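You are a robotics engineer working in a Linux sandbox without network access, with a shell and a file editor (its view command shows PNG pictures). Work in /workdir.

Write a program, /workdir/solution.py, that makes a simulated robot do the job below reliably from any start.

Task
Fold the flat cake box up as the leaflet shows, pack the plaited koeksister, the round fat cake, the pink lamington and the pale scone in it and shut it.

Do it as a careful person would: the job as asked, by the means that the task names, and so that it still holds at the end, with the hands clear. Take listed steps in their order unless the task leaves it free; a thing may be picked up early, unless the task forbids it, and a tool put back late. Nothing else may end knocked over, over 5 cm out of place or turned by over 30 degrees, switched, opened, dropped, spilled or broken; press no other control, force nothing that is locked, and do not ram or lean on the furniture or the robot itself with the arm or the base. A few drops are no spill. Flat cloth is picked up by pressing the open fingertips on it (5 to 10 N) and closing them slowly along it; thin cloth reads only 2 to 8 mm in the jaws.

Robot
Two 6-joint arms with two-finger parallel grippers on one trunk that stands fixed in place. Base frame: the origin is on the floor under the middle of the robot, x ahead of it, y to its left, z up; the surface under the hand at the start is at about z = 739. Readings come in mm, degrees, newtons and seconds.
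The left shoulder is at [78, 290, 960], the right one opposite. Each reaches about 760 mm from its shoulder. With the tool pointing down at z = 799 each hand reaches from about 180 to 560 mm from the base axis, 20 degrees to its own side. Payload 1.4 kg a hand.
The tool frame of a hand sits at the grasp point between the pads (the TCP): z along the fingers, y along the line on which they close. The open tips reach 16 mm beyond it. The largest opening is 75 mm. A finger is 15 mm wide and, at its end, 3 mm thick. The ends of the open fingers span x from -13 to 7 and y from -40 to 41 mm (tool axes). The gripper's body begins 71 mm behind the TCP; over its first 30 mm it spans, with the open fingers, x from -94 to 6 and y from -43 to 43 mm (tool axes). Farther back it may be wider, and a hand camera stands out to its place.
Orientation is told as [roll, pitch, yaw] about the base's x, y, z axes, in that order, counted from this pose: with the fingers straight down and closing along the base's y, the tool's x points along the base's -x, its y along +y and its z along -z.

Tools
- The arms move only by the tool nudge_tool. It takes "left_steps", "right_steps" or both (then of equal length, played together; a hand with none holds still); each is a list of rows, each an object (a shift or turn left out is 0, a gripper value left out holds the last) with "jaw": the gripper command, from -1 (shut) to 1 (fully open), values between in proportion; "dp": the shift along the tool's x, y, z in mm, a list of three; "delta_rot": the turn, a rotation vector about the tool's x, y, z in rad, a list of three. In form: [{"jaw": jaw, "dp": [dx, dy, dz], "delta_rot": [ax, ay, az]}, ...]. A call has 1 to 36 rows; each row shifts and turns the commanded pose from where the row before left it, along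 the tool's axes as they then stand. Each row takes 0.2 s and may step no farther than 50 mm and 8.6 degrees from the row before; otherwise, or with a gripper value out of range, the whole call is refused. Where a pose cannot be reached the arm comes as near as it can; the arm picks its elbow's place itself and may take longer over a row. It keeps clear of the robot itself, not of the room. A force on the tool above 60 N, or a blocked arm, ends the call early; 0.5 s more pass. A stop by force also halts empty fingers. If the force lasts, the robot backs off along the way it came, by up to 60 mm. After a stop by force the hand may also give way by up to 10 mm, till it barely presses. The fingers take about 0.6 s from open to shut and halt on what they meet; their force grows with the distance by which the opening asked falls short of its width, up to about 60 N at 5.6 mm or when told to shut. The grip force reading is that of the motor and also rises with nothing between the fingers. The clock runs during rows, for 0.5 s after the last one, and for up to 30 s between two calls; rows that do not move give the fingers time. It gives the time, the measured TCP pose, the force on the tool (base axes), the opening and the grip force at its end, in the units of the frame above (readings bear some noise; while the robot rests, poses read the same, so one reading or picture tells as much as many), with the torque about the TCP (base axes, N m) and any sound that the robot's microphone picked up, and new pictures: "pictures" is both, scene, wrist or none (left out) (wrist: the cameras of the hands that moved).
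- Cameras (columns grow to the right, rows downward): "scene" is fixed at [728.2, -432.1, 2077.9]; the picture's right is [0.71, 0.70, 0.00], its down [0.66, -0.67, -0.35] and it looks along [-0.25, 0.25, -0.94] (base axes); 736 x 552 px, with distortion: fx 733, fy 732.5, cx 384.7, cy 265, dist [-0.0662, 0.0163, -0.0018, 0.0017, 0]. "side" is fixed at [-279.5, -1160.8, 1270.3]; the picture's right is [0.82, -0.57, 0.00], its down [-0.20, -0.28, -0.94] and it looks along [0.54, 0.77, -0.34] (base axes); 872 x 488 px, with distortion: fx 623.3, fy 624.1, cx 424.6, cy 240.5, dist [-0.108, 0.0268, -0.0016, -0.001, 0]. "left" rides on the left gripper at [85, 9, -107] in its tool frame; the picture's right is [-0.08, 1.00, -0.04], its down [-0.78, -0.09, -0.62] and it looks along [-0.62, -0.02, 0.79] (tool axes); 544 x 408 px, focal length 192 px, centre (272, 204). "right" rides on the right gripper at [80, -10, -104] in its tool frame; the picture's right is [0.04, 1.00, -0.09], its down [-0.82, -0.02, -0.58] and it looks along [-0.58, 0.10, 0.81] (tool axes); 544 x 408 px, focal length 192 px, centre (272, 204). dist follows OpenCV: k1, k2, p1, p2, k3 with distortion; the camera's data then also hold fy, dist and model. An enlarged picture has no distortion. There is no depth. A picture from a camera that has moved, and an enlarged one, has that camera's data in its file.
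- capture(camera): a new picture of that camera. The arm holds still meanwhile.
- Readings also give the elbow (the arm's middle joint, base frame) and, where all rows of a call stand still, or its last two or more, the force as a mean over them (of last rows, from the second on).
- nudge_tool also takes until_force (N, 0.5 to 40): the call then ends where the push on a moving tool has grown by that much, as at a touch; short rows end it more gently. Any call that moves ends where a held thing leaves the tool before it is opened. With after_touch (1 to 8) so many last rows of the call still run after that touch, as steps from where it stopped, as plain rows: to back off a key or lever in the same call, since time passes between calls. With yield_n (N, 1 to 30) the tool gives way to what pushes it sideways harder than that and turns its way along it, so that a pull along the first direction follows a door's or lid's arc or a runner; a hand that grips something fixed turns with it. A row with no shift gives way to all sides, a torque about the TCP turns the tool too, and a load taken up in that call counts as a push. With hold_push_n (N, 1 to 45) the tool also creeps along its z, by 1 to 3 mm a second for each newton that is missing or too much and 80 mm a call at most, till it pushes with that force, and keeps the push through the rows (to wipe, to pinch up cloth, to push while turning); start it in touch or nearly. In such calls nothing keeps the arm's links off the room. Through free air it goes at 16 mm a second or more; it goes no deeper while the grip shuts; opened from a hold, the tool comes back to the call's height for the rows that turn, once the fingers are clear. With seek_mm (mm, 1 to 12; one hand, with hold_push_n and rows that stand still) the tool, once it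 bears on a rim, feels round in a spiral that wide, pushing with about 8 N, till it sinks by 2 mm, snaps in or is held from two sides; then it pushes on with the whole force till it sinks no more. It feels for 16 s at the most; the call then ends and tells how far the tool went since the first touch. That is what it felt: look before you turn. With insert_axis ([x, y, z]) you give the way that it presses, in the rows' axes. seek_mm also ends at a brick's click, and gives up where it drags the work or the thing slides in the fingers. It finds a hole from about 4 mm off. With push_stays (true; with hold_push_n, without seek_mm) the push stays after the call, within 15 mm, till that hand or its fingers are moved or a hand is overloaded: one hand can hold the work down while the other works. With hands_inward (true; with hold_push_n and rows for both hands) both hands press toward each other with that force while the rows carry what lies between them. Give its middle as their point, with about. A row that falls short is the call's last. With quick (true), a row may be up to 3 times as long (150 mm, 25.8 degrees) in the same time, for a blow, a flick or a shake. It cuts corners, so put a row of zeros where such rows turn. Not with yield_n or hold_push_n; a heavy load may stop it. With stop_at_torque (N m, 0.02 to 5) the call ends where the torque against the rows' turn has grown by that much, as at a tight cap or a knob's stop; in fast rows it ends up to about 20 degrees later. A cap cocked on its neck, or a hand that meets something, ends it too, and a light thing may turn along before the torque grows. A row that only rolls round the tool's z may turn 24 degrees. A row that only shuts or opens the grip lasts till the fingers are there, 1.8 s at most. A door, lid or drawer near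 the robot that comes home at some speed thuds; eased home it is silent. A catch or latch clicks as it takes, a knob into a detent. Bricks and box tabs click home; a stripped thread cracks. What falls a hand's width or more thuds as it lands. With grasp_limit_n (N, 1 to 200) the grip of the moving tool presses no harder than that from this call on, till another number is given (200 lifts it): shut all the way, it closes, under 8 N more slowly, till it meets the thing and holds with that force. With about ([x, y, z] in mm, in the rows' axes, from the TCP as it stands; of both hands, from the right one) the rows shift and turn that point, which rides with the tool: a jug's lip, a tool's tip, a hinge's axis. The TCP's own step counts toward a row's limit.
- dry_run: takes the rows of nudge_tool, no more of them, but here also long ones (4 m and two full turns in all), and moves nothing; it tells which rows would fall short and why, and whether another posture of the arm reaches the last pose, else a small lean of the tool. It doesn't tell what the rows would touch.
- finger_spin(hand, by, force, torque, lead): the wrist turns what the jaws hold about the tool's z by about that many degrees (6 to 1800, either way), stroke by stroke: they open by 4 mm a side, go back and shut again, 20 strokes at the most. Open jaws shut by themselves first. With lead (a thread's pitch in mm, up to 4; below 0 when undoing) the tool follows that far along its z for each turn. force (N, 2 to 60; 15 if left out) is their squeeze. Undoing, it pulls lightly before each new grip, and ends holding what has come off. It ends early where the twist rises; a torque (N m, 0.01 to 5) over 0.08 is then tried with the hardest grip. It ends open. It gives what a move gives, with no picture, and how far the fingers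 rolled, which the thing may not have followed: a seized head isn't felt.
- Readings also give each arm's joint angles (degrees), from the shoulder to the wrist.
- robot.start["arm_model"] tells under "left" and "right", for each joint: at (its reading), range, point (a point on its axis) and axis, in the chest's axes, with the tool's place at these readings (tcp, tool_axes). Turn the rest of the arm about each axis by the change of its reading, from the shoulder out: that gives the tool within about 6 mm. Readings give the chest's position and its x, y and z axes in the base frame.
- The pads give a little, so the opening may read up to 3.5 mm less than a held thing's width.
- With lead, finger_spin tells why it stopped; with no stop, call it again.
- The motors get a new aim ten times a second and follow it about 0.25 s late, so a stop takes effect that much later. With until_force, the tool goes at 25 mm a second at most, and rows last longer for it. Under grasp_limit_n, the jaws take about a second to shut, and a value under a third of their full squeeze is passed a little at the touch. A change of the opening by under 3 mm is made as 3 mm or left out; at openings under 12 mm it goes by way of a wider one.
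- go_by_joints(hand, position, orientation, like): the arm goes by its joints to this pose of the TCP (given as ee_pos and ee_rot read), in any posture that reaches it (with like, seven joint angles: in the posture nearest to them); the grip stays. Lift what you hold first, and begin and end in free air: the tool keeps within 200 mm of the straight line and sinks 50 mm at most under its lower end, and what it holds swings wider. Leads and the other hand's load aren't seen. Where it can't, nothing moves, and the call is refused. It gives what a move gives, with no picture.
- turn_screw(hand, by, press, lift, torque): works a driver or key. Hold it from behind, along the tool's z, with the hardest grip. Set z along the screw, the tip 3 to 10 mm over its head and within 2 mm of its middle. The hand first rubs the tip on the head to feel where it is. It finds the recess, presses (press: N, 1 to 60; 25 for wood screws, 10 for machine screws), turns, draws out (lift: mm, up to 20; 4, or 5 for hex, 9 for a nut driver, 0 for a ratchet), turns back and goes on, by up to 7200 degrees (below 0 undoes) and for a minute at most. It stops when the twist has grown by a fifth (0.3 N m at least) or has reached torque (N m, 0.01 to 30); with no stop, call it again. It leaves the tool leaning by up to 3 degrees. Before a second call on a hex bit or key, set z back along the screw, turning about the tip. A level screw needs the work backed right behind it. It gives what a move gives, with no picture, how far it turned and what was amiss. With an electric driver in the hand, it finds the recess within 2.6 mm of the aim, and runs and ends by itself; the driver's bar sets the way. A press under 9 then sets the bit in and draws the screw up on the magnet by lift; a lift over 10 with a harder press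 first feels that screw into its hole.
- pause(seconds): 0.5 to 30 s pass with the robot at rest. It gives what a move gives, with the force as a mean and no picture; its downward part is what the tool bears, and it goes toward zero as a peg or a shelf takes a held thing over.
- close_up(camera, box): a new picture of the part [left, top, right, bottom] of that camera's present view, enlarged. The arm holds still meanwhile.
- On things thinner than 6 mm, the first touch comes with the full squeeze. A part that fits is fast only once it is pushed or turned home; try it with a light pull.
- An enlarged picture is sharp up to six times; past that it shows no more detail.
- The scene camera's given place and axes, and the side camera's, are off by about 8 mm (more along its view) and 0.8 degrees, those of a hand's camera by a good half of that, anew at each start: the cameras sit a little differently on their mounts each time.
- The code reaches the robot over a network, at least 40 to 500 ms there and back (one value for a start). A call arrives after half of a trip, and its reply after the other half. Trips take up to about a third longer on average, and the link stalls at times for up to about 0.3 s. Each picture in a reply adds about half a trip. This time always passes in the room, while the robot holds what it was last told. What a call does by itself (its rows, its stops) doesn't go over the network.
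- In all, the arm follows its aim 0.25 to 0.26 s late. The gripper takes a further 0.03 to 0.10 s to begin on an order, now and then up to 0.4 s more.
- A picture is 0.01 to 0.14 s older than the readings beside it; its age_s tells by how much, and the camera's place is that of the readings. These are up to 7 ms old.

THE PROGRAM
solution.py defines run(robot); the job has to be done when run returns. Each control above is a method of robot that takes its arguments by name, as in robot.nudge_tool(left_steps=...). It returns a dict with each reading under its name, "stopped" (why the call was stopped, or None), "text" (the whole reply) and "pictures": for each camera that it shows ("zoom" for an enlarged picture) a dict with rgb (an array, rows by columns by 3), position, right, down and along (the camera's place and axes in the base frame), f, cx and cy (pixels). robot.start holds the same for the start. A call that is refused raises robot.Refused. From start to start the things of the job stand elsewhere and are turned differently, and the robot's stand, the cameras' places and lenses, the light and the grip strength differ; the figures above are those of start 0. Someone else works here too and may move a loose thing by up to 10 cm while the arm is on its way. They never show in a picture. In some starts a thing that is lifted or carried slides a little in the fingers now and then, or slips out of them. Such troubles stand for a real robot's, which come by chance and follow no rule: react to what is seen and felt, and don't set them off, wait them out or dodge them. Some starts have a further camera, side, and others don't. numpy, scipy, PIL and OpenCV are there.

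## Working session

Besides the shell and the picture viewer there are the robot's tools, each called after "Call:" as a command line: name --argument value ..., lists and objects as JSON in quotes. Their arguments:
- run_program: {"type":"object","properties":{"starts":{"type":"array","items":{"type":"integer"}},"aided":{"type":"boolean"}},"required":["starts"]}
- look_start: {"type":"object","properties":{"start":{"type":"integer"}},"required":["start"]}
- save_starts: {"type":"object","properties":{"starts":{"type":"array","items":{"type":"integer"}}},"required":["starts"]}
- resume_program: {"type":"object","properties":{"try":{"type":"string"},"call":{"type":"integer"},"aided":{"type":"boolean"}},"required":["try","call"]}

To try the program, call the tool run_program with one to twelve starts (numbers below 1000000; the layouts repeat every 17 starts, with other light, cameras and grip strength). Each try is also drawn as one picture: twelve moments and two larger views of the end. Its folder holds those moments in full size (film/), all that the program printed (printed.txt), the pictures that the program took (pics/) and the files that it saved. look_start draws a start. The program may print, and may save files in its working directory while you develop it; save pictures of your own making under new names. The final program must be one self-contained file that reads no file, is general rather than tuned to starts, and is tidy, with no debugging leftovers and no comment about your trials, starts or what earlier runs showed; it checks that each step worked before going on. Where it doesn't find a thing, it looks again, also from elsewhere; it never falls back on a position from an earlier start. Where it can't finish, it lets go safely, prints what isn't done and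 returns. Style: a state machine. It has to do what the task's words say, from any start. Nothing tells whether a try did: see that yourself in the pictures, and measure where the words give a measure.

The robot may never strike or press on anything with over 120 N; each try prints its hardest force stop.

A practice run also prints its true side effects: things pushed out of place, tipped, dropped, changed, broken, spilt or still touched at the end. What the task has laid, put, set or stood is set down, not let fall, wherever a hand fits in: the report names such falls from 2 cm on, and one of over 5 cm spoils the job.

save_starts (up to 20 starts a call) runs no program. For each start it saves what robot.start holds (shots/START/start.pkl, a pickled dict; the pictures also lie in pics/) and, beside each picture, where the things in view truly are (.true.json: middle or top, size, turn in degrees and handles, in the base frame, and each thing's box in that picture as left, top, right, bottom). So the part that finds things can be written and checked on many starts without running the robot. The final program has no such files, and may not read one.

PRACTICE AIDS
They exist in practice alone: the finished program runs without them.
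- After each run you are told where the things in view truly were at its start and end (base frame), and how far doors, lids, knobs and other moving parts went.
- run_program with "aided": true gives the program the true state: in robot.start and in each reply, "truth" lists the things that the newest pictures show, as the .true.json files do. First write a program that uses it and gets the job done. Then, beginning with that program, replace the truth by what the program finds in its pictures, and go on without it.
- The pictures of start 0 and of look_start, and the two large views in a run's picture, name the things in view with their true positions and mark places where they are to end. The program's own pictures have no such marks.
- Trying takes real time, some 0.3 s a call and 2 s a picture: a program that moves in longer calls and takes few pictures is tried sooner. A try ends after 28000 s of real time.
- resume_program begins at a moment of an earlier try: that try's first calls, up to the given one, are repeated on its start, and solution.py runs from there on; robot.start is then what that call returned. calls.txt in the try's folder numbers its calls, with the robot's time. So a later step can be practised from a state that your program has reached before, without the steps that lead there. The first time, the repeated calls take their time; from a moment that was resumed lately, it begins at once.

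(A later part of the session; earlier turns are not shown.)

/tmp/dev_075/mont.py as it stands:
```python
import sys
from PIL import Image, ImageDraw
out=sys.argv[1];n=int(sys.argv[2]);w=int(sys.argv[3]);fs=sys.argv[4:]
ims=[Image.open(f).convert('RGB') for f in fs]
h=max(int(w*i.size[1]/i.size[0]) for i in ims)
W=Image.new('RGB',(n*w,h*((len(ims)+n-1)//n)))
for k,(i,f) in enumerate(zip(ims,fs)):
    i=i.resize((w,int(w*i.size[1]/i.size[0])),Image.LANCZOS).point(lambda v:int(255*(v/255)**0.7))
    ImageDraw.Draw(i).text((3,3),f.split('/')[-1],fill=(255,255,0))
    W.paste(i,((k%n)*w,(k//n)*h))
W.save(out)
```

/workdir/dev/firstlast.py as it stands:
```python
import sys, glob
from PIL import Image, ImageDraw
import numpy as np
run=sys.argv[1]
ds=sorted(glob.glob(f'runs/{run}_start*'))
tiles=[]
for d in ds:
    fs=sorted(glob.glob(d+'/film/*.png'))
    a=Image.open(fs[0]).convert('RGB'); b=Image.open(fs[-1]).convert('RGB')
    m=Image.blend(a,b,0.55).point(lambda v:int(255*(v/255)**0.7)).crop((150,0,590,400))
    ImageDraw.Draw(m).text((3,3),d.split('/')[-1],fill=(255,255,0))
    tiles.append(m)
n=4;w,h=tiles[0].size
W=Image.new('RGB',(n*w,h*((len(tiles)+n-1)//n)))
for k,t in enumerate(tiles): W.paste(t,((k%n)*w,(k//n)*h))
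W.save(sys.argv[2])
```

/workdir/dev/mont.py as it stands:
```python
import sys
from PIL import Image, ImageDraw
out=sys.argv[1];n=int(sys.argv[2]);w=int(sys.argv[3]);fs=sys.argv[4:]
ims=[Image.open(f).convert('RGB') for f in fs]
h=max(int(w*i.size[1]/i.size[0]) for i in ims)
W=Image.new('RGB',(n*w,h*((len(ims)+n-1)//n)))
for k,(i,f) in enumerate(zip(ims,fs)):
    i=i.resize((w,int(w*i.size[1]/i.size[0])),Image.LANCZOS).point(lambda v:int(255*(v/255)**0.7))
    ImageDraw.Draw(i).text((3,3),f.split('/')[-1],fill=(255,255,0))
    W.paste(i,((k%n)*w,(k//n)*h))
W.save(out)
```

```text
truly, at the end (base frame, mm): flat cake box middle [410.0, -132.0, 744.0], turned -180.0 degrees; plaited koeksister middle [385.0, -115.0, 756.0], turned -44.0 degrees; flat cake box inside top [410.0, -134.0, 745.0], turned -180.0 degrees; round fat cake middle [377.0, -173.0, 760.0], turned -139.0 degrees; pink lamington middle [454.0, -106.0, 759.0], turned -90.0 degrees; pale scone middle [451.0, -174.0, 759.0], turned -81.0 degrees; flat cake box right back ear middle [353.0, -211.0, 769.0], turned to 89.5 degrees (shut 90.0, open 0.0); flat cake box back wall middle [411.0, -215.0, 769.0], turned to 87.7 degrees (shut 90.0, open 0.0); flat cake box right lid wing middle [331.0, -137.0, 772.0], turned to 98.5 degrees (shut 90.0, open 0.0); enamel cake tray middle [412.0, 222.0, 748.0], turned 43.0 degrees; flat cake box right side middle [324.0, -132.0, 769.0], turned to 89.7 degrees (shut 90.0, open 0.0); flat cake box lid middle [410.0, -139.0, 791.0], turned to 94.7 degrees (shut 90.0, open 0.0); flat cake box left back ear middle [469.0, -210.0, 769.0], turned to 89.5 degrees (shut 90.0, open 0.0); flat cake box left lid wing middle [489.0, -136.0, 772.0], turned to 99.4 degrees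 (shut 90.0, open 0.0); flat cake box wall top middle [410.0, -54.0, 795.0], turned to 81.1 degrees (shut 90.0, open 0.0); flat cake box right front ear middle [353.0, -54.0, 769.0], turned to 89.6 degrees (shut 90.0, open 0.0)
truly, parts that move: flat cake box right front ear turns from 90 (shut) to 0 (open) degrees: -0 at the start, -77.2 to 157.4 on the way, 89.6 at the end; flat cake box right side turns from 90 (shut) to 0 (open) degrees: 0 at the start, 0 to 160.5 on the way, 89.7 at the end; flat cake box front wall turns from 90 (shut) to 0 (open) degrees: -0 at the start, -1.7 to 92.4 on the way, 89.5 at the end; flat cake box wall top turns from 90 (shut) to 0 (open) degrees: -0 at the start, -1.6 to 91.5 on the way, 81.1 at the end; flat cake box right back ear turns from 90 (shut) to 0 (open) degrees: 0 at the start, -77.1 to 157.5 on the way, 89.5 at the end; flat cake box inner wall turns from 90 (shut) to 0 (open) degrees: -0 at the start, -0 to 128.6 on the way, 98 at the end; flat cake box back wall turns from 90 (shut) to 0 (open) degrees: -0 at the start, -1.3 to 90.5 on the way, 87.7 at the end; flat cake box left front ear turns from 90 (shut) to 0 (open) degrees: -0 at the start, -74.6 to 153.9 on the way, 89.6 at the end
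The box is folded, packed and shut.

start 272: the program ran to its end; ended at 2169 s after 805 calls; force stops 0; side effects: none; picture: runs/093_start272/film.png
truly, at the start (base frame, mm): flat cake box middle [359.0, -237.0, 740.0], turned 178.0 degrees; plaited koeksister middle [391.0, 74.0, 753.0], turned -19.0 degrees; flat cake box inside top [359.0, -239.0, 742.0], turned 178.0 degrees; round fat cake middle [437.0, 127.0, 758.0], turned -175.0 degrees; pink lamington middle [520.0, 161.0, 758.0], turned -27.0 degrees; pale scone middle [551.0, 233.0, 756.0], turned 106.0 degrees; flat cake box front wall middle [362.0, -130.0, 740.0], turned to -0.0 degrees (shut 90.0, open 0.0); flat cake box wall top middle [363.0, -101.0, 740.0], turned to -0.0 degrees (shut 90.0, open 0.0); flat cake box inner wall middle [364.0, -72.0, 740.0], turned to -0.0 degrees (shut 90.0, open 0.0); flat cake box right front ear middle [250.0, -126.0, 740.0], turned to -0.0 degrees (shut 90.0, open 0.0); flat cake box right side middle [247.0, -234.0, 740.0], turned to 0.0 degrees (shut 90.0, open 0.0); flat cake box left front ear middle [474.0, -133.0, 740.0], turned to -0.0 degrees (shut 90.0, open 0.0); flat cake box left side middle [471.0, -240.0, 740.0], turned to 0.0 degrees (shut 90.0, open 0.0); flat cake box back wall middle [356.0, -344.0, 740.0], turned to -0.0 degrees (shut 90.0, open 0.0); flat cake box right back ear middle [244.0, -340.0, 740.0], turned to 0.0 degrees (shut 90.0, open 0.0); flat cake box left back ear middle [468.0, -347.0, 740.0], turned to 0.0 degrees (shut 90.0, open 0.0)
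truly, at the end (base frame, mm): flat cake box middle [431.0, -130.0, 740.0], turned 180.0 degrees; plaited koeksister middle [408.0, -112.0, 752.0], turned -47.0 degrees; flat cake box inside top [431.0, -132.0, 742.0], turned 180.0 degrees; round fat cake middle [396.0, -169.0, 757.0], turned 119.0 degrees; pink lamington middle [469.0, -104.0, 756.0], turned -91.0 degrees; pale scone middle [467.0, -167.0, 755.0], turned 84.0 degrees; flat cake box right lid wing middle [352.0, -134.0, 770.0], turned to 98.7 degrees (shut 90.0, open 0.0); flat cake box right back ear middle [373.0, -208.0, 766.0], turned to 89.9 degrees (shut 90.0, open 0.0); flat cake box right side middle [345.0, -130.0, 766.0], turned to 90.6 degrees (shut 90.0, open 0.0); flat cake box lid middle [431.0, -137.0, 790.0], turned to 93.5 degrees (shut 90.0, open 0.0); flat cake box back wall middle [431.0, -213.0, 766.0], turned to 87.7 degrees (shut 90.0, open 0.0); flat cake box right front ear middle [375.0, -51.0, 766.0], turned to 89.6 degrees (shut 90.0, open 0.0); flat cake box wall top middle [432.0, -52.0, 791.0], turned to 92.4 degrees (shut 90.0, open 0.0); flat cake box lid flap middle [432.0, -60.0, 767.0], turned to 86.2 degrees (shut 90.0, open 0.0); flat cake box left back ear middle [488.0, -209.0, 765.0], turned to 90.0 degrees (shut 90.0, open 0.0); flat cake box inner wall middle [432.0, -56.0, 766.0], turned to 86.8 degrees (shut 90.0, open 0.0)
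truly, parts that move: flat cake box front wall turns from 90 (shut) to 0 (open) degrees: -0 at the start, -3.8 to 90.6 on the way, 89.5 at the end; flat cake box wall top turns from 90 (shut) to 0 (open) degrees: -0 at the start, -0.4 to 94 on the way, 92.4 at the end; flat cake box inner wall turns from 90 (shut) to 0 (open) degrees: -0 at the start, -0 to 137 on the way, 86.8 at the end; flat cake box right front ear turns from 90 (shut) to 0 (open) degrees: -0 at the start, -78.3 to 157.7 on the way, 89.6 at the end; flat cake box right side turns from 90 (shut) to 0 (open) degrees: 0 at the start, 0 to 160.9 on the way, 90.6 at the end; flat cake box left front ear turns from 90 (shut) to 0 (open) degrees: -0 at the start, -74.2 to 150.3 on the way, 89.6 at the end; flat cake box left side turns from 90 (shut) to 0 (open) degrees: 0 at the start, 0 to 159.7 on the way, 91.4 at the end; flat cake box back wall turns from 90 (shut) to 0 (open) degrees: -0 at the start, -2.3 to 90.6 on the way, 87.7 at the end
Trouble in folding the lid's wings: the right hand can't get at the near wing
Trouble in packing the cakes: the round cake isn't in the fingers
Trouble in packing the cakes: the round cake isn't in the fingers
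Trouble in packing the cakes: the lamington isn't in the fingers
The box is folded, packed and shut.

start 273: the program ran to its end; ended at 1838 s after 793 calls; force stops 0; side effects: none; picture: runs/093_start273/film.png
truly, at the start (base frame, mm): flat cake box middle [426.0, -342.0, 749.0], turned -172.0 degrees; plaited koeksister middle [651.0, 99.0, 761.0], turned -180.0 degrees; flat cake box inside top [427.0, -344.0, 751.0], turned -172.0 degrees; round fat cake middle [747.0, -108.0, 766.0], turned -147.0 degrees; pink lamington middle [719.0, -52.0, 766.0], turned -142.0 degrees; pale scone middle [674.0, 20.0, 766.0], turned 75.0 degrees; flat cake box right front ear middle [301.0, -251.0, 749.0], turned to -0.0 degrees (shut 90.0, open 0.0); flat cake box front wall middle [412.0, -236.0, 749.0], turned to -0.0 degrees (shut 90.0, open 0.0); flat cake box wall top middle [408.0, -207.0, 749.0], turned to -0.0 degrees (shut 90.0, open 0.0); flat cake box inner wall middle [404.0, -179.0, 749.0], turned to -0.0 degrees (shut 90.0, open 0.0); flat cake box right side middle [315.0, -358.0, 749.0], turned to 0.0 degrees (shut 90.0, open 0.0); flat cake box left front ear middle [523.0, -220.0, 749.0], turned to -0.0 degrees (shut 90.0, open 0.0); flat cake box left side middle [538.0, -327.0, 749.0], turned to 0.0 degrees (shut 90.0, open 0.0); flat cake box right back ear middle [330.0, -463.0, 749.0], turned to 0.0 degrees (shut 90.0, open 0.0); flat cake box back wall middle [441.0, -448.0, 749.0], turned to -0.0 degrees (shut 90.0, open 0.0); flat cake box left back ear middle [552.0, -433.0, 749.0], turned to 0.0 degrees (shut 90.0, open 0.0)
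truly, at the end (base frame, mm): flat cake box middle [410.0, -114.0, 749.0], turned -176.0 degrees; plaited koeksister middle [382.0, -100.0, 760.0], turned 139.0 degrees; flat cake box inside top [410.0, -116.0, 751.0], turned -176.0 degrees; round fat cake middle [377.0, -160.0, 765.0], turned 164.0 degrees; pink lamington middle [444.0, -87.0, 765.0], turned -175.0 degrees; pale scone middle [450.0, -155.0, 765.0], turned 31.0 degrees; flat cake box right lid wing middle [331.0, -124.0, 779.0], turned to 98.5 degrees (shut 90.0, open 0.0); flat cake box right side middle [324.0, -121.0, 775.0], turned to 91.5 degrees (shut 90.0, open 0.0); flat cake box right back ear middle [358.0, -197.0, 774.0], turned to 89.7 degrees (shut 90.0, open 0.0); flat cake box lid middle [410.0, -121.0, 798.0], turned to 93.6 degrees (shut 90.0, open 0.0); flat cake box back wall middle [416.0, -197.0, 775.0], turned to 87.6 degrees (shut 90.0, open 0.0); flat cake box right front ear middle [348.0, -40.0, 774.0], turned to 89.6 degrees (shut 90.0, open 0.0); flat cake box wall top middle [404.0, -36.0, 800.0], turned to 93.3 degrees (shut 90.0, open 0.0); flat cake box lid flap middle [405.0, -44.0, 776.0], turned to 86.1 degrees (shut 90.0, open 0.0); flat cake box inner wall middle [404.0, -40.0, 775.0], turned to 85.9 degrees (shut 90.0, open 0.0); flat cake box left back ear middle [473.0, -189.0, 775.0], turned to 89.5 degrees (shut 90.0, open 0.0)
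truly, parts that move: flat cake box right front ear turns from 90 (shut) to 0 (open) degrees: -0 at the start, -78.8 to 155.5 on the way, 89.6 at the end; flat cake box front wall turns from 90 (shut) to 0 (open) degrees: -0 at the start, -1.5 to 90.6 on the way, 89.5 at the end; flat cake box wall top turns from 90 (shut) to 0 (open) degrees: -0 at the start, -0.4 to 94.9 on the way, 93.3 at the end; flat cake box inner wall turns from 90 (shut) to 0 (open) degrees: -0 at the start, -0 to 131.3 on the way, 85.9 at the end; flat cake box right side turns from 90 (shut) to 0 (open) degrees: 0 at the start, 0 to 162.6 on the way, 91.5 at the end; flat cake box left front ear turns from 90 (shut) to 0 (open) degrees: -0 at the start, -76.3 to 141.4 on the way, 89.6 at the end; flat cake box left side turns from 90 (shut) to 0 (open) degrees: 0 at the start, 0 to 160.3 on the way, 89.8 at the end; flat cake box right back ear turns from 90 (shut) to 0 (open) degrees: 0 at the start, -78.8 to 158.9 on the way, 89.7 at the end
Trouble in locking the front wall: the right arm fell short
Trouble in folding the lid's wings: the right hand can't get at the near wing
The box is folded, packed and shut.

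start 274: the program ran to its end; ended at 1600 s after 673 calls; force stops 0; side effects: none; picture: runs/093_start274/film.png
truly, at the start (base frame, mm): flat cake box middle [440.0, -336.0, 746.0], turned -160.0 degrees; plaited koeksister middle [653.0, 31.0, 758.0], turned -113.0 degrees; flat cake box inside top [441.0, -338.0, 748.0], turned -160.0 degrees; round fat cake middle [463.0, 109.0, 762.0], turned -59.0 degrees; pink lamington middle [546.0, 112.0, 761.0], turned 124.0 degrees; pale scone middle [577.0, 49.0, 762.0], turned 4.0 degrees; flat cake box right front ear middle [298.0, -274.0, 746.0], turned to -0.0 degrees (shut 90.0, open 0.0); flat cake box wall top middle [393.0, -209.0, 746.0], turned to -0.0 degrees (shut 90.0, open 0.0); flat cake box front wall middle [403.0, -236.0, 746.0], turned to -0.0 degrees (shut 90.0, open 0.0); flat cake box inner wall middle [383.0, -182.0, 746.0], turned to -0.0 degrees (shut 90.0, open 0.0); flat cake box right side middle [335.0, -375.0, 746.0], turned to 0.0 degrees (shut 90.0, open 0.0); flat cake box left front ear middle [508.0, -197.0, 746.0], turned to -0.0 degrees (shut 90.0, open 0.0); flat cake box right back ear middle [372.0, -475.0, 746.0], turned to 0.0 degrees (shut 90.0, open 0.0); flat cake box left side middle [545.0, -298.0, 746.0], turned to 0.0 degrees (shut 90.0, open 0.0); flat cake box back wall middle [477.0, -437.0, 746.0], turned to -0.0 degrees (shut 90.0, open 0.0); flat cake box left back ear middle [582.0, -398.0, 746.0], turned to 0.0 degrees (shut 90.0, open 0.0)
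truly, at the end (base frame, mm): flat cake box middle [407.0, -123.0, 746.0], turned 179.0 degrees; plaited koeksister middle [377.0, -104.0, 757.0], turned 134.0 degrees; flat cake box inside top [407.0, -124.0, 748.0], turned 179.0 degrees; round fat cake middle [369.0, -162.0, 761.0], turned -68.0 degrees; pink lamington middle [442.0, -103.0, 760.0], turned -1.0 degrees; pale scone middle [441.0, -168.0, 761.0], turned 1.0 degrees; flat cake box right back ear middle [347.0, -200.0, 772.0], turned to 89.5 degrees (shut 90.0, open 0.0); flat cake box right lid wing middle [328.0, -125.0, 775.0], turned to 99.1 degrees (shut 90.0, open 0.0); flat cake box right side middle [320.0, -120.0, 772.0], turned to 90.1 degrees (shut 90.0, open 0.0); flat cake box back wall middle [405.0, -205.0, 772.0], turned to 87.8 degrees (shut 90.0, open 0.0); flat cake box lid middle [406.0, -129.0, 795.0], turned to 93.9 degrees (shut 90.0, open 0.0); flat cake box right front ear middle [351.0, -43.0, 772.0], turned to 89.6 degrees (shut 90.0, open 0.0); flat cake box left back ear middle [463.0, -202.0, 772.0], turned to 89.5 degrees (shut 90.0, open 0.0); flat cake box wall top middle [409.0, -44.0, 797.0], turned to 90.9 degrees (shut 90.0, open 0.0); flat cake box lid flap middle [408.0, -52.0, 771.0], turned to 85.8 degrees (shut 90.0, open 0.0); flat cake box inner wall middle [408.0, -48.0, 772.0], turned to 88.3 degrees (shut 90.0, open 0.0)
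truly, parts that move: flat cake box right front ear turns from 90 (shut) to 0 (open) degrees: -0 at the start, -76.5 to 157.5 on the way, 89.6 at the end; flat cake box wall top turns from 90 (shut) to 0 (open) degrees: -0 at the start, -0.8 to 92.2 on the way, 90.9 at the end; flat cake box front wall turns from 90 (shut) to 0 (open) degrees: -0 at the start, -1.2 to 90.6 on the way, 89.4 at the end; flat cake box inner wall turns from 90 (shut) to 0 (open) degrees: -0 at the start, -0 to 133.1 on the way, 88.3 at the end; flat cake box right side turns from 90 (shut) to 0 (open) degrees: 0 at the start, 0 to 160.3 on the way, 90.1 at the end; flat cake box left front ear turns from 90 (shut) to 0 (open) degrees: -0 at the start, -74.8 to 154.1 on the way, 89.6 at the end; flat cake box right back ear turns from 90 (shut) to 0 (open) degrees: 0 at the start, -76.5 to 157.4 on the way, 89.5 at the end; flat cake box left side turns from 90 (shut) to 0 (open) degrees: 0 at the start, 0 to 160 on the way, 89.5 at the end
The box is folded, packed and shut.

start 275: the program ran to its end; ended at 2159 s after 861 calls; force stops 1, the hardest at 60 N; side effects: none; picture: runs/093_start275/film.png
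truly, at the start (base frame, mm): flat cake box middle [473.0, -204.0, 741.0], turned 153.0 degrees; plaited koeksister middle [720.0, 63.0, 753.0], turned -69.0 degrees; flat cake box inside top [473.0, -206.0, 742.0], turned 153.0 degrees; round fat cake middle [653.0, 80.0, 757.0], turned 106.0 degrees; pink lamington middle [593.0, 143.0, 758.0], turned -46.0 degrees; pale scone middle [519.0, 159.0, 756.0], turned -23.0 degrees; flat cake box right side middle [373.0, -154.0, 741.0], turned to 0.0 degrees (shut 90.0, open 0.0); flat cake box right back ear middle [325.0, -249.0, 741.0], turned to 0.0 degrees (shut 90.0, open 0.0); flat cake box right front ear middle [422.0, -58.0, 741.0], turned to -0.0 degrees (shut 90.0, open 0.0); flat cake box back wall middle [425.0, -300.0, 741.0], turned to -0.0 degrees (shut 90.0, open 0.0); flat cake box front wall middle [522.0, -108.0, 741.0], turned to -0.0 degrees (shut 90.0, open 0.0); flat cake box wall top middle [534.0, -83.0, 741.0], turned to -0.0 degrees (shut 90.0, open 0.0); flat cake box right lid wing middle [287.0, -349.0, 741.0], turned to 0.0 degrees (shut 90.0, open 0.0); flat cake box inner wall middle [547.0, -57.0, 741.0], turned to -0.0 degrees (shut 90.0, open 0.0); flat cake box lid middle [379.0, -391.0, 741.0], turned to 0.0 degrees (shut 90.0, open 0.0); flat cake box left side middle [574.0, -255.0, 741.0], turned to -0.0 degrees (shut 90.0, open 0.0)
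truly, at the end (base frame, mm): flat cake box middle [417.0, -118.0, 741.0], turned 176.0 degrees; plaited koeksister middle [390.0, -96.0, 752.0], turned -48.0 degrees; flat cake box inside top [417.0, -119.0, 742.0], turned 176.0 degrees; round fat cake middle [378.0, -156.0, 756.0], turned 49.0 degrees; pink lamington middle [456.0, -93.0, 756.0], turned -3.0 degrees; pale scone middle [449.0, -158.0, 755.0], turned -40.0 degrees; flat cake box right back ear middle [354.0, -192.0, 766.0], turned to 89.5 degrees (shut 90.0, open 0.0); flat cake box right lid wing middle [337.0, -116.0, 774.0], turned to 97.6 degrees (shut 90.0, open 0.0); flat cake box right side middle [331.0, -112.0, 766.0], turned to 90.7 degrees (shut 90.0, open 0.0); flat cake box back wall middle [411.0, -200.0, 766.0], turned to 87.4 degrees (shut 90.0, open 0.0); flat cake box lid middle [416.0, -125.0, 794.0], turned to 91.1 degrees (shut 90.0, open 0.0); flat cake box right front ear middle [365.0, -36.0, 766.0], turned to 89.6 degrees (shut 90.0, open 0.0); flat cake box left back ear middle [470.0, -200.0, 766.0], turned to 89.4 degrees (shut 90.0, open 0.0); flat cake box wall top middle [422.0, -39.0, 792.0], turned to 92.3 degrees (shut 90.0, open 0.0); flat cake box lid flap middle [421.0, -48.0, 775.0], turned to 88.4 degrees (shut 90.0, open 0.0); flat cake box inner wall middle [422.0, -43.0, 766.0], turned to 86.9 degrees (shut 90.0, open 0.0)
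truly, parts that move: flat cake box right side turns from 90 (shut) to 0 (open) degrees: 0 at the start, 0 to 158 on the way, 90.7 at the end; flat cake box right back ear turns from 90 (shut) to 0 (open) degrees: 0 at the start, -68.9 to 158 on the way, 89.5 at the end; flat cake box right front ear turns from 90 (shut) to 0 (open) degrees: -0 at the start, -69 to 156.8 on the way, 89.6 at the end; flat cake box back wall turns from 90 (shut) to 0 (open) degrees: -0 at the start, -0.4 to 90.6 on the way, 87.4 at the end; flat cake box front wall turns from 90 (shut) to 0 (open) degrees: -0 at the start, -2.7 to 90.6 on the way, 89.5 at the end; flat cake box wall top turns from 90 (shut) to 0 (open) degrees: -0 at the start, -0.4 to 93.9 on the way, 92.3 at the end; flat cake box right lid wing turns from 90 (shut) to 0 (open) degrees: 0 at the start, 0 to 166 on the way, 97.6 at the end; flat cake box inner wall turns from 90 (shut) to 0 (open) degrees: -0 at the start, -0.1 to 134.5 on the way, 86.9 at the end
Trouble in standing the sides up: stopped in row 10 (right hand): the force on the tool passed its limit at 60 N (the readings are from after the stop); the commanded pose is now the measured one
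The box is folded, packed and shut.
```

```bash
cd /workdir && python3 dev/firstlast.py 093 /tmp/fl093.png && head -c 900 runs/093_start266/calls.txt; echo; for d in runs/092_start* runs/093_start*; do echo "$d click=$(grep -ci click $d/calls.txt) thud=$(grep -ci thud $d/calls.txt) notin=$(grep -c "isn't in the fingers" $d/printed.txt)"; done
python3 - <<'EOF'
import glob
from PIL import Image, ImageDraw
tiles=[]
for d in sorted(glob.glob('/workdir/runs/093_start*')):
    im=Image.open(d+'/film.png').convert('RGB').crop((690,600,1230,900)).point(lambda v:int(255*(v/255)**0.7))
    ImageDraw.Draw(im).text((3,3),d.split('/')[-1],fill=(255,255,255))
    tiles.append(im)
n=3;w,h=tiles[0].size
W=Image.new('RGB',(n*w,h*4))
for k,t in enumerate(tiles): W.paste(t,((k%n)*w,(k//n)*h))
W.save('/tmp/end093.png')
EOF
for s in 266 267; do ls runs/093_start$s/pics/*.png | tail -4; done
```

```text
1 2.2 s nudge_tool
2 4.3 s nudge_tool
3 4.4 s capture
4 4.8 s close_up
5 8.2 s nudge_tool
6 8.3 s capture
7 8.5 s close_up
8 12.7 s nudge_tool
9 12.8 s capture
10 13.0 s close_up
11 16.3 s nudge_tool
12 16.4 s capture
13 19.0 s nudge_tool
14 19.1 s capture
15 21.6 s nudge_tool
16 21.7 s capture
17 24.3 s nudge_tool
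18 24.4 s capture
19 27.9 s nudge_tool
20 28.0 s capture
21 31.4 s nudge_tool
22 31.5 s capture
23 33.4 s nudge_tool
24 33.5 s capture
25 36.4 s nudge_tool
26 36.5 s capture
27 36.8 s close_up
28 39.4 s nudge_tool
29 39.4 s capture
30 42.6 s nudge_tool
31 42.7 s capture
32 48.0 s nudge_tool
33 48.2 s close_up
34 52.8 s nudge_tool
35 52.9 s capture
36 53.1 s close_up
37 56.1 s nudge_tool
38 56.2 s capture
39 56.4 s close_up
40 60.9 s nudge_tool
41 61.0 s capture
42 63.5 s nudge_tool
43 63.6 s capture
44 66.5 s nudge_tool
45 66.6 s capture
46 69.6 s nudge_tool
47 69.7 s capture

runs/092_start256 click=0 thud=0 notin=0
runs/092_start257 click=0 thud=0 notin=0
runs/092_start258 click=0 thud=0 notin=1
runs/092_start259 click=0 thud=0 notin=0
runs/092_start260 click=0 thud=0 notin=0
runs/092_start261 click=0 thud=0 notin=0
runs/092_start262 click=0 thud=0 notin=0
runs/092_start263 click=0 thud=0 notin=0
runs/092_start264 click=0 thud=0 notin=0
runs/092_start265 click=0 thud=0 notin=0
runs/093_start266 click=0 thud=0 notin=0
runs/093_start267 click=0 thud=0 notin=5
runs/093_start268 click=0 thud=0 notin=0
runs/093_start269 click=0 thud=0 notin=1
runs/093_start270 click=0 thud=0 notin=0
runs/093_start271 click=0 thud=0 notin=0
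runs/093_start272 click=0 thud=0 notin=3
runs/093_start273 click=0 thud=0 notin=0
runs/093_start274 click=0 thud=0 notin=0
runs/093_start275 click=0 thud=0 notin=0
runs/093_start266/pics/676_zoom.png
runs/093_start266/pics/703_zoom.png
runs/093_start266/pics/704_zoom.png
runs/093_start266/pics/705_zoom.png
runs/093_start267/pics/797_zoom.png
runs/093_start267/pics/823_zoom.png
runs/093_start267/pics/824_zoom.png
runs/093_start267/pics/825_zoom.png
```

View /tmp/fl093.png

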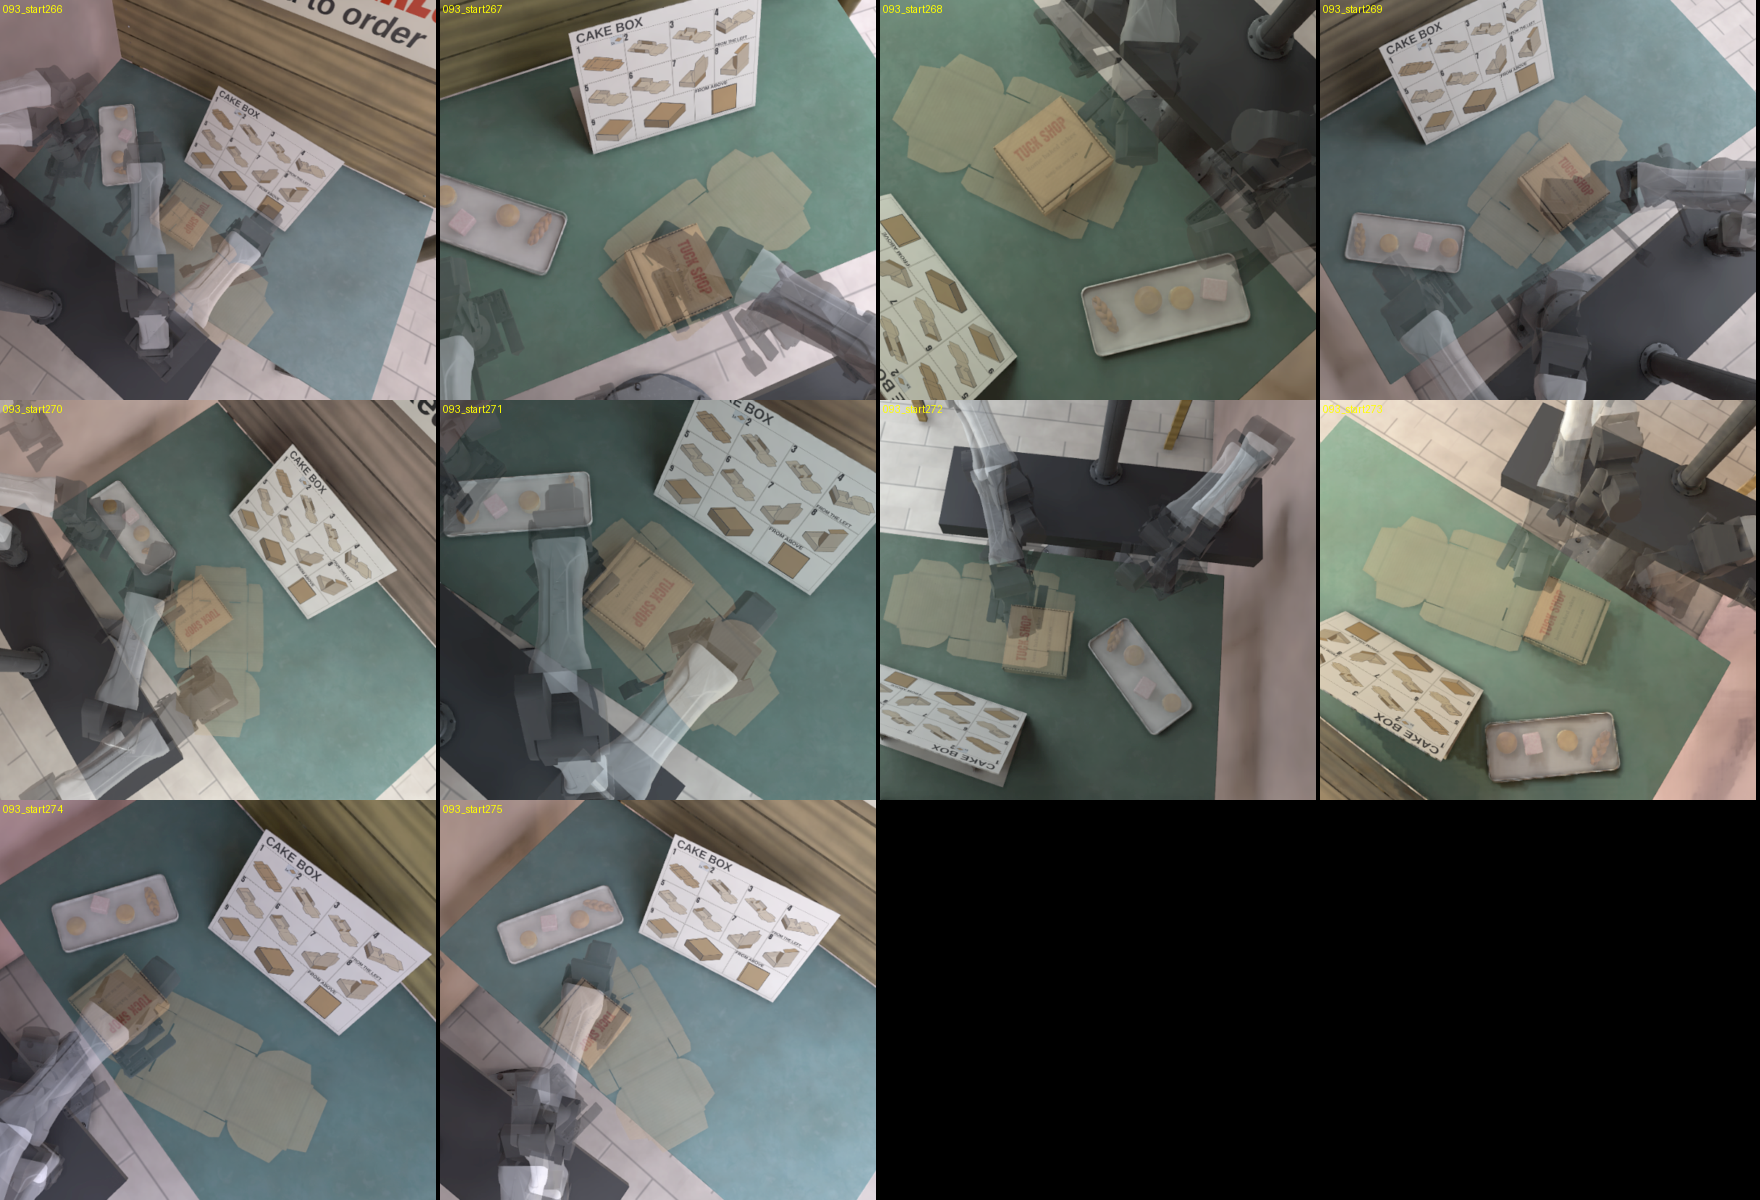

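```bash
cd /workdir && grep -n -i "click" solution.py; echo; cat dev/k7_job.py; fs=""; for d in runs/093_start*; do fs="$fs $(ls $d/pics/*.png | tail -3 | sed -n 2p)"; done; python3 dev/mont.py /tmp/z093.png 4 400 $fs
```

```text
642:        self.reply, self.clicks = robot.start, 0
655:        self.clicks += sum(line.count("click") for line in reply["text"].splitlines() if line.startswith("heard"))
1574:        """Press on the doubled wall's ridge till both tabs click into their slots. The other hand holds the wall by turns
1589:                    if self.rig.clicks >= clicks + 2 or apply(inv(self.box.pose) @ arm.pose, TIP)[2] < HEIGHT - 10:
1594:        holder, clicks = self.rig.other(arm), self.rig.clicks
1607:            if self.rig.clicks >= clicks + 2:
1610:        return self.rig.clicks > clicks
2227:        self.box.locked = self.rig.clicks > 0 and self.folds["front"] > 80 and self.folds["top"] + self.folds["inner"] > 165



# ---------------------------------------------------------------- the job

FOLDING_PLACE, PACKING_PLACE = (412.0, -240.0, 0.0), (402.0, -135.0, -2.0)
# Where a hand can't get at a crease, the box is slid to these changes of its place in turn.
PLACE_CHANGES = ((0, 0, 0), (12, 0, 3), (-14, 0, 0), (25, -35, 0), (-10, 35, -3))
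# For each state: how many turns it may take, and what isn't done if the job ends there.
STATES = {"look_over": (4, "finding the box, the tray and the leaflet"), "learn_right": (5, "sighting the right arm"),
          "learn_left": (5, "sighting the left arm"), "fold_sides": (32, "standing the sides up"),
          "fold_ears": (18, "turning the ears in"), "fold_front": (32, "locking the front wall"),
          "fold_wings": (26, "folding the lid's wings"), "raise_back": (14, "folding the flap and raising the back wall"),
          "pack": (20, "packing the cakes"), "put_tray_back": (8, "putting the tray back"), "shut": (7, "shutting the lid"),
          "check_lid": (10, "seating the lid")}


class Job:
    """The state machine. Each state is a method that does one step, checks it, and gives the next state."""

    def __init__(self, robot):
        self.rig = Rig(robot)
        self.left, self.right = self.rig.left, self.rig.right
        self.box = Box(shifted(slid(FOLDING_PLACE), TABLE_Z * Z))
        self.folds = self.box.folds
        self.room = Room(self.rig, self.box)
        self.hands, self.packer = Hands(self.rig, self.room, self.box), Packer(self.rig, self.room)
        self.corner = self.tray_home = None
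        self.places, self.presses, self.slides, self.misses, self.carried = {}, Counter(), 0, 0, 0

    def work(self):
        """Go through the states; after trouble, let go, look again and take the same state anew."""
        state, turns, troubles, undone = self.look_over, Counter(), 0, []
        while state:
            turns[state] += 1
            if turns[state] <= STATES[state.__name__][0] and troubles < 5:
                state, troubles = self.take_turn(state, troubles)
            elif state == self.put_tray_back:
                state, troubles, undone = self.shut, 1, [state.__name__]
            else:
                state, undone = None, undone + list(STATES)[list(STATES).index(state.__name__):]
        with contextlib.suppress(Trouble):
            self.let_go()
            self.stand_aside(self.box.points())
        print("Not done: " + "; ".join(STATES[name][1] for name in undone) if undone else "The box is folded, packed and shut.")

    def take_turn(self, state, troubles):
        """Gives the next state, and how many turns in a row have ended in trouble."""
        try:
            if troubles:
                self.let_go()
                if self.left.sightings:
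                    self.see_box()
            following = state()
        except Trouble as trouble:
            print("Trouble in %s: %s" % (STATES[state.__name__][1], trouble))
            log('TROUBLE',trouble)
            self.misses += isinstance(trouble, OutOfReach)
            return state, troubles + 1
        if following != state:
            self.misses = 0
        return following, 0

    def let_go(self):
        for arm in (self.left, self.right):
            self.room.let_go(arm)
            self.rig.settle(arm)

    # ---- looking

    def stand_aside(self, points, arms=None):
        for arm in arms or (self.right, self.left):
            step = self.room.lookout(arm, points)
            if np.abs(arm.aim_at(step) - arm.aim).max() > 8:
                self.room.go(arm, step, grasp_limit_n=FULL_GRIP)

    def see_blank(self):
        """Find the flat blank anew; tells whether it lies as it was thought to."""
        self.stand_aside(self.box.points())
        view = self.rig.look("scene", self.box.points(110))
        camera = fit_camera_to_blank(view, inv(search_blank(view, self.box.pose[2, 3])[0]) @ view.pose, level=True)
        if camera is None:
            raise Trouble("the flat box isn't to be seen")
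        before, self.box.pose = self.box.pose, view.pose @ inv(camera)
        log('blank',self.box.pose[:3,3],bearing(self.box.pose[:,0]))
        return np.less(gap(before, self.box.pose), (1.5, 0.5)).all()

    def see_box(self, arms=None):
        """See where the box is and how it is folded; where it isn't found, or not all of it, look again."""
        arms, margin = arms or (self.right, self.left), 40
        for _ in range(4):
            self.stand_aside(self.box.points(margin - 40), arms)
            views = [self.rig.look(name, self.box.points(margin)) for name in ("scene", *(arm.side for arm in arms))]
            before, found = self.box.points(), track(self.box, views)
            if found and margin == 40 and np.abs(self.box.points() - before).max() < 50:
                return
            margin = 40 if found else 200
        raise Trouble("the box isn't to be seen")

    def see_cakes(self):
        """Find the tray and the cakes anew; where the scene camera misses a cake, the hands' cameras look too."""
        z, fixtures = self.box.pose[2, 3], self.room.fixtures
        around = np.concatenate([apply(fixtures["tray"].pose, lifted(outline_samples(rectangle(TRAY_SIZE + more), 50)[0], 20))
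                                 for more in (-90, 0, 200)] + [apply(self.box.pose, lifted(outline_samples(rectangle(140), 30)[0], 20))])
        self.stand_aside(around)
        cakes, kinds = [], [kind for kind, _ in CAKE_SEATS]
        for name in ("scene", *SIDES):
            view = self.rig.look(name, around + 60 * unit(around - around.mean(0)))
            if name == "scene":
                fixtures["tray"] = find_tray(view, self.corner, fixtures["tray"])
            blocks = self.room.blocks(("bottom", "tray", "wall", *range(len(CAKE_SEATS)))) + [cake.block() for cake in cakes]
            for cake in find_cakes(view, kinds, self.corner, around, blocks):
                cakes.append(cake)
                kinds.remove(cake.kind)
            if not kinds:
                break
        else:
            raise Trouble("the %s isn't to be seen" % kinds[0])
        for k, cake in enumerate(cakes):
            on_tray = (np.abs(apply(inv(fixtures["tray"].pose), cake.pose[:3, 3])) < fixtures["tray"].half).all()
            cake.pose[2, 3] = z + (TRAY_FLOOR if on_tray else CARD)
            fixtures[k] = cake.block()
        return cakes

    # ---- states

    def look_over(self):
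        self.stand_aside(np.array(list(itertools.product(range(270, 700, 70), range(-560, 400, 80), [TABLE_Z]))))
        scene, whole = self.rig.cameras["scene"], self.rig.look("scene")
        self.box.pose = search_blank(whole, TABLE_Z)[0]
        view = self.rig.look("scene", self.box.points(45))
        camera = fit_camera_to_blank(view, inv(self.box.pose) @ view.pose)
        if camera is None:
            raise Trouble("the flat box isn't to be seen")
        seen = view.pose @ inv(camera)
        self.box.pose = pose(turn(Z, bearing(seen[:, 0])), (*seen[:2, 3], (2 * TABLE_Z + seen[2, 3]) / 3))
        whole.pose = scene.pose = self.box.pose @ camera
        whole.palette = scene.palette = Palette.of_blank(view, camera)
        self.corner, self.room.fixtures = find_fixtures(whole, self.box.pose[2, 3])
        return self.learn_right

    def learn(self, arm, count):
        """Have an arm see the blank from so many places; what it saw while the blank was moved doesn't count."""
        kept = list(arm.sightings)
        survey(self.room, arm, np.r_[FOLDING_PLACE[:2], self.box.pose[2, 3]], count - len(kept))
        if not self.see_blank():
            arm.sightings = kept
            fit_arm(arm)
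        return len(arm.sightings) >= 0.7 * count

    def learn_right(self):
        return self.learn_left if self.learn(self.right, 12) else self.learn_right

    def learn_left(self):
        return self.fold_sides if self.learn(self.left, 10) else self.learn_left

    def put_in_place(self, liked):
        """Slide the box to a place near the liked one, if it has a wall to be held by or is hard to get at; tells whether it was slid."""
        walls = [name for name in WALLS if self.folds[name] > 53]
        wanted = tuple(np.add(liked, PLACE_CHANGES[self.misses % len(PLACE_CHANGES)]))
        cramped = self.misses and wanted not in self.places
        if wanted not in self.places:
            pried = (-137, 0) if liked == FOLDING_PLACE else (-124.5, -220)
            self.places = {wanted: Place(self.box, self.room.fixtures, self.corner,
                                         np.r_[apply(self.right.foot, (*wanted[:2], TABLE_Z))[:2], wanted[2]], pried)}
        place = self.places[wanted]
        astray = not place.suits(self.box.pose) if walls else place.overhangs(self.box.pose)
        self.slides = self.slides + 1 if (cramped or astray) and self.slides < 2 else 0
        if not self.slides:
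            return False
        log('place',place.pose[:3,3],bearing(place.pose[:,0]))
        if walls:
            first_that_works(walls + ["front"] * bool(self.folds["lid"] > 25), lambda name: self.hands.slide(self.right, name, place.pose))
        else:
            self.hands.drag(self.right, place.pose)
        self.see_box()
        return True

    def stand_up(self, names, presses):
        """Take the panel that is furthest on one step toward standing upright; tells whether all stand.

        A panel that seems only just upright must have been pressed over so many times; after more, a little less will do."""
        def step(name):
            if self.folds[name] < 53:
                self.hands.pry(self.right, name)
            else:
                self.hands.flatten(self.right, name, 170, 6)
                self.presses[name] += 1

        names = [name for name in names if self.folds[name] < np.interp(self.presses[name] - presses, (-1, 0, 3), (97, 90, 86))]
        if names:
            first_that_works(sorted(names, key=lambda name: -round(self.folds[name] / 10)), step)
            self.see_box()
        return not names

    def fold_sides(self):
        done = not self.put_in_place(FOLDING_PLACE) and self.stand_up(WALLS, 1)
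        return self.fold_ears if done else self.fold_sides

    def fold_ears(self):
        ears = [name for name in EARS if self.folds[name] < 83]
        if not ears:
            return self.fold_front
        if not self.put_in_place(FOLDING_PLACE):
            self.hands.swing_ear(self.right, ears[0], 158, 6)
            self.see_box()
        return self.fold_ears

    def fold_front(self):
        self.box.locked = self.rig.clicks > 0 and self.folds["front"] > 80 and self.folds["top"] + self.folds["inner"] > 165
        if self.box.locked:
            return self.fold_wings
        if self.put_in_place(FOLDING_PLACE if self.folds["front"] < 42 else PACKING_PLACE):
            return self.fold_front
        if self.folds["front"] < 8 and self.hands.slope("top") < 24:
            self.hands.pry(self.right, "top", 88)
        elif self.folds["front"] < 8 and self.hands.slope("top") < 62:
            self.hands.crease_inner(self.right)
        elif self.folds["front"] < 42:
            self.hands.pry(self.right, "front")
        else:
            self.hands.roll_in(self.left, self.right, lambda: self.see_box([self.right]))
        self.see_box()
        return self.fold_front

    def fold_wings(self):
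        done = not self.put_in_place(PACKING_PLACE) and self.stand_up(WINGS, 2)
        return self.raise_back if done else self.fold_wings

    def raise_back(self):
        if self.folds["back"] > 18:
            return self.pack
        if self.put_in_place(PACKING_PLACE):
            return self.raise_back
        if self.folds["flap"] < 38:
            self.hands.pry(self.right, "flap", 100)
        else:
            out = self.hands.pin(self.left, (-10, 20), itertools.product((150, 180), (20, 28, 36)))
            self.hands.raise_lid(self.right)
            self.rig.move(self.left, out, 15)
        self.see_box()
        return self.raise_back

    def is_seated(self, cake, seat):
        """Whether a cake lies on a seat; unless several were already put right, also out of the way of the wings and the flap."""
        x, y, _ = apply(inv(self.box.pose), cake.surface()).T
        return gap(cake.pose, seat)[0] < 20 and not cake.standing and (np.abs(x).max() < 73 and y.max() < 65 or self.carried > 6)

    def pack(self):
        """Carry one cake to a free seat. A round cake on the near seat goes on to the far one while that is free."""
        if self.put_in_place(PACKING_PLACE):
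            return self.pack
        loose = dict(enumerate(self.see_cakes()))
        tray, seats = self.room.fixtures["tray"].pose, []
        for kind, place in CAKE_SEATS:
            seat = self.box.pose @ shifted(slid(place), CARD * Z)
            on_it = [k for k, cake in loose.items() if cake.kind == kind and self.is_seated(cake, seat)]
            if not on_it:
                seats.append((kind, seat))
            elif kind not in dict(seats):
                del loose[on_it[0]]
        strays = [k for k, cake in loose.items() if (np.abs(apply(inv(self.box.pose), cake.pose[:3, 3])) < EAR_Y).all()]
        moves = [(k, seat) for (kind, seat), k in itertools.product(seats, loose) if loose[k].kind == kind and not loose[k].standing]
        moves += [(k, seat) for k in loose if loose[k].standing for seat in tray_seats(tray, self.box.pose[2, 3])]
        if moves:
            self.room.go(self.right, self.room.lookout(self.right, self.box.points(), LOOKOUT_BEARINGS["right"][:3]))
        for (k, seat), arm in itertools.product(sorted(moves, key=lambda move: move[0] not in strays), (self.left, self.right)):
            block = self.room.fixtures.pop(k)
            holds = self.packer.plan(arm, loose[k], seat, FULL_ROLL if self.misses else SURE_ROLL)
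            if holds:
                self.carried += 1
                self.packer.carry(arm, loose[k], *holds)
                self.see_box()
                return self.pack
            self.room.fixtures[k] = block
        if len(strays) == len(loose) and not (self.tray_home is None and any(cake.standing for cake in loose.values())):
            return self.put_tray_back
        if not any(self.packer.holds(self.left, loose[k]._replace(pose=seat), FULL_ROLL, 9) for k, seat in moves):
            raise OutOfReach("the left hand can't get at a free seat")
        self.pull_tray([cake for k, cake in loose.items() if k not in strays])
        return self.pack

    def pull_tray(self, cakes):
        """Draw and turn the tray so that the left hand gets at all these cakes, or else at one; it stays on the table and hits nothing."""
        def leeway(T):
            rim = apply(T, lifted(outline_samples(rectangle(2 * tray.half[:2]), 20)[0], TRAY_RIM))
            return min(10, apply(inv(self.corner), rim)[:, 0].min() + 35,
                       block_gap(np.c_[rim, np.zeros(len(rim))], self.room.blocks(("tray", *range(len(CAKE_SEATS))))))

        tray = self.room.fixtures["tray"]
        self.tray_home = tray.pose if self.tray_home is None else self.tray_home
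        changes = sorted(itertools.product(range(35, 220, 35), range(-75, 76, 25), range(-40, 41, 20)),
                         key=lambda change: np.abs(np.subtract(change, (70, 0, 0))) @ (1, 0.3, 2))
        goals = [shifted(tray.pose, distance * heading(bearing(ARM_FOOT["left"] - tray.pose[:3, 3]) + swing)) @ slid((0, 0, angle))
                 for distance, swing, angle in changes]
        goals = [goal for goal in goals if gap(goal, self.tray_home)[1] < 70
                 and min(leeway(blend(tray.pose, goal, share)) for share in (0.3, 0.6, 1)) >= leeway(tray.pose)]
        for enough, goal in itertools.product((all, any), goals):
            if enough(self.packer.gets_at(self.left, cake._replace(pose=goal @ inv(tray.pose) @ cake.pose)) for cake in cakes):
                with contextlib.suppress(OutOfReach):
                    return self.packer.shift_tray(self.left, goal, 6)
        raise OutOfReach("no hand can get at a cake")

    def put_tray_back(self):
        tray = self.room.fixtures["tray"].pose
        if self.tray_home is not None:
            home = min((self.tray_home, self.tray_home @ slid((0, 0, 180))), key=lambda T: gap(T, tray)[1])
            if np.greater(gap(tray, home), (20, 10)).any():
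                first_that_works((1, 0.5, 0.25), lambda share: self.packer.shift_tray(self.left, blend(tray, home, share), 12))
                self.see_cakes()
                return self.put_tray_back
        self.see_box()
        return self.shut

    def shut(self):
        if self.put_in_place(PACKING_PLACE):
            return self.shut
        hands, left, right = self.hands, self.left, self.right
        out = hands.pin_front(left)
        stance = hands.lower_lid(right)
        self.rig.move(left, out, 12)
        self.see_box([left])
        stance.frame = hands.crease_frame("back")
        out = hands.tuck_flap(left, np.clip(stance.place(right, OUTER)[0], -2, 12))
        try:
            hands.roll_lid(right, stance, (74, 79, 82))
        finally:
            self.rig.guide(left, out, 60)
        hands.press_home(right, stance, 82)
        self.see_box()
        return self.check_lid

    def check_lid(self):
        """The lid springs open unless its wings and flap are inside the box."""
        slope = 180 - self.folds["back"] - self.folds["lid"]
        if slope > 18:
            return self.shut
        if slope > 3 or self.folds["back"] < 84:
            self.hands.press_again(self.right)
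            self.see_box()
            return self.check_lid
        return None


def first_that_works(choices, step):
    """Take the step with the first of the choices that is within the hand's reach."""
    for choice in choices[:-1]:
        with contextlib.suppress(OutOfReach):
            return step(choice)
    return step(choices[-1])
```

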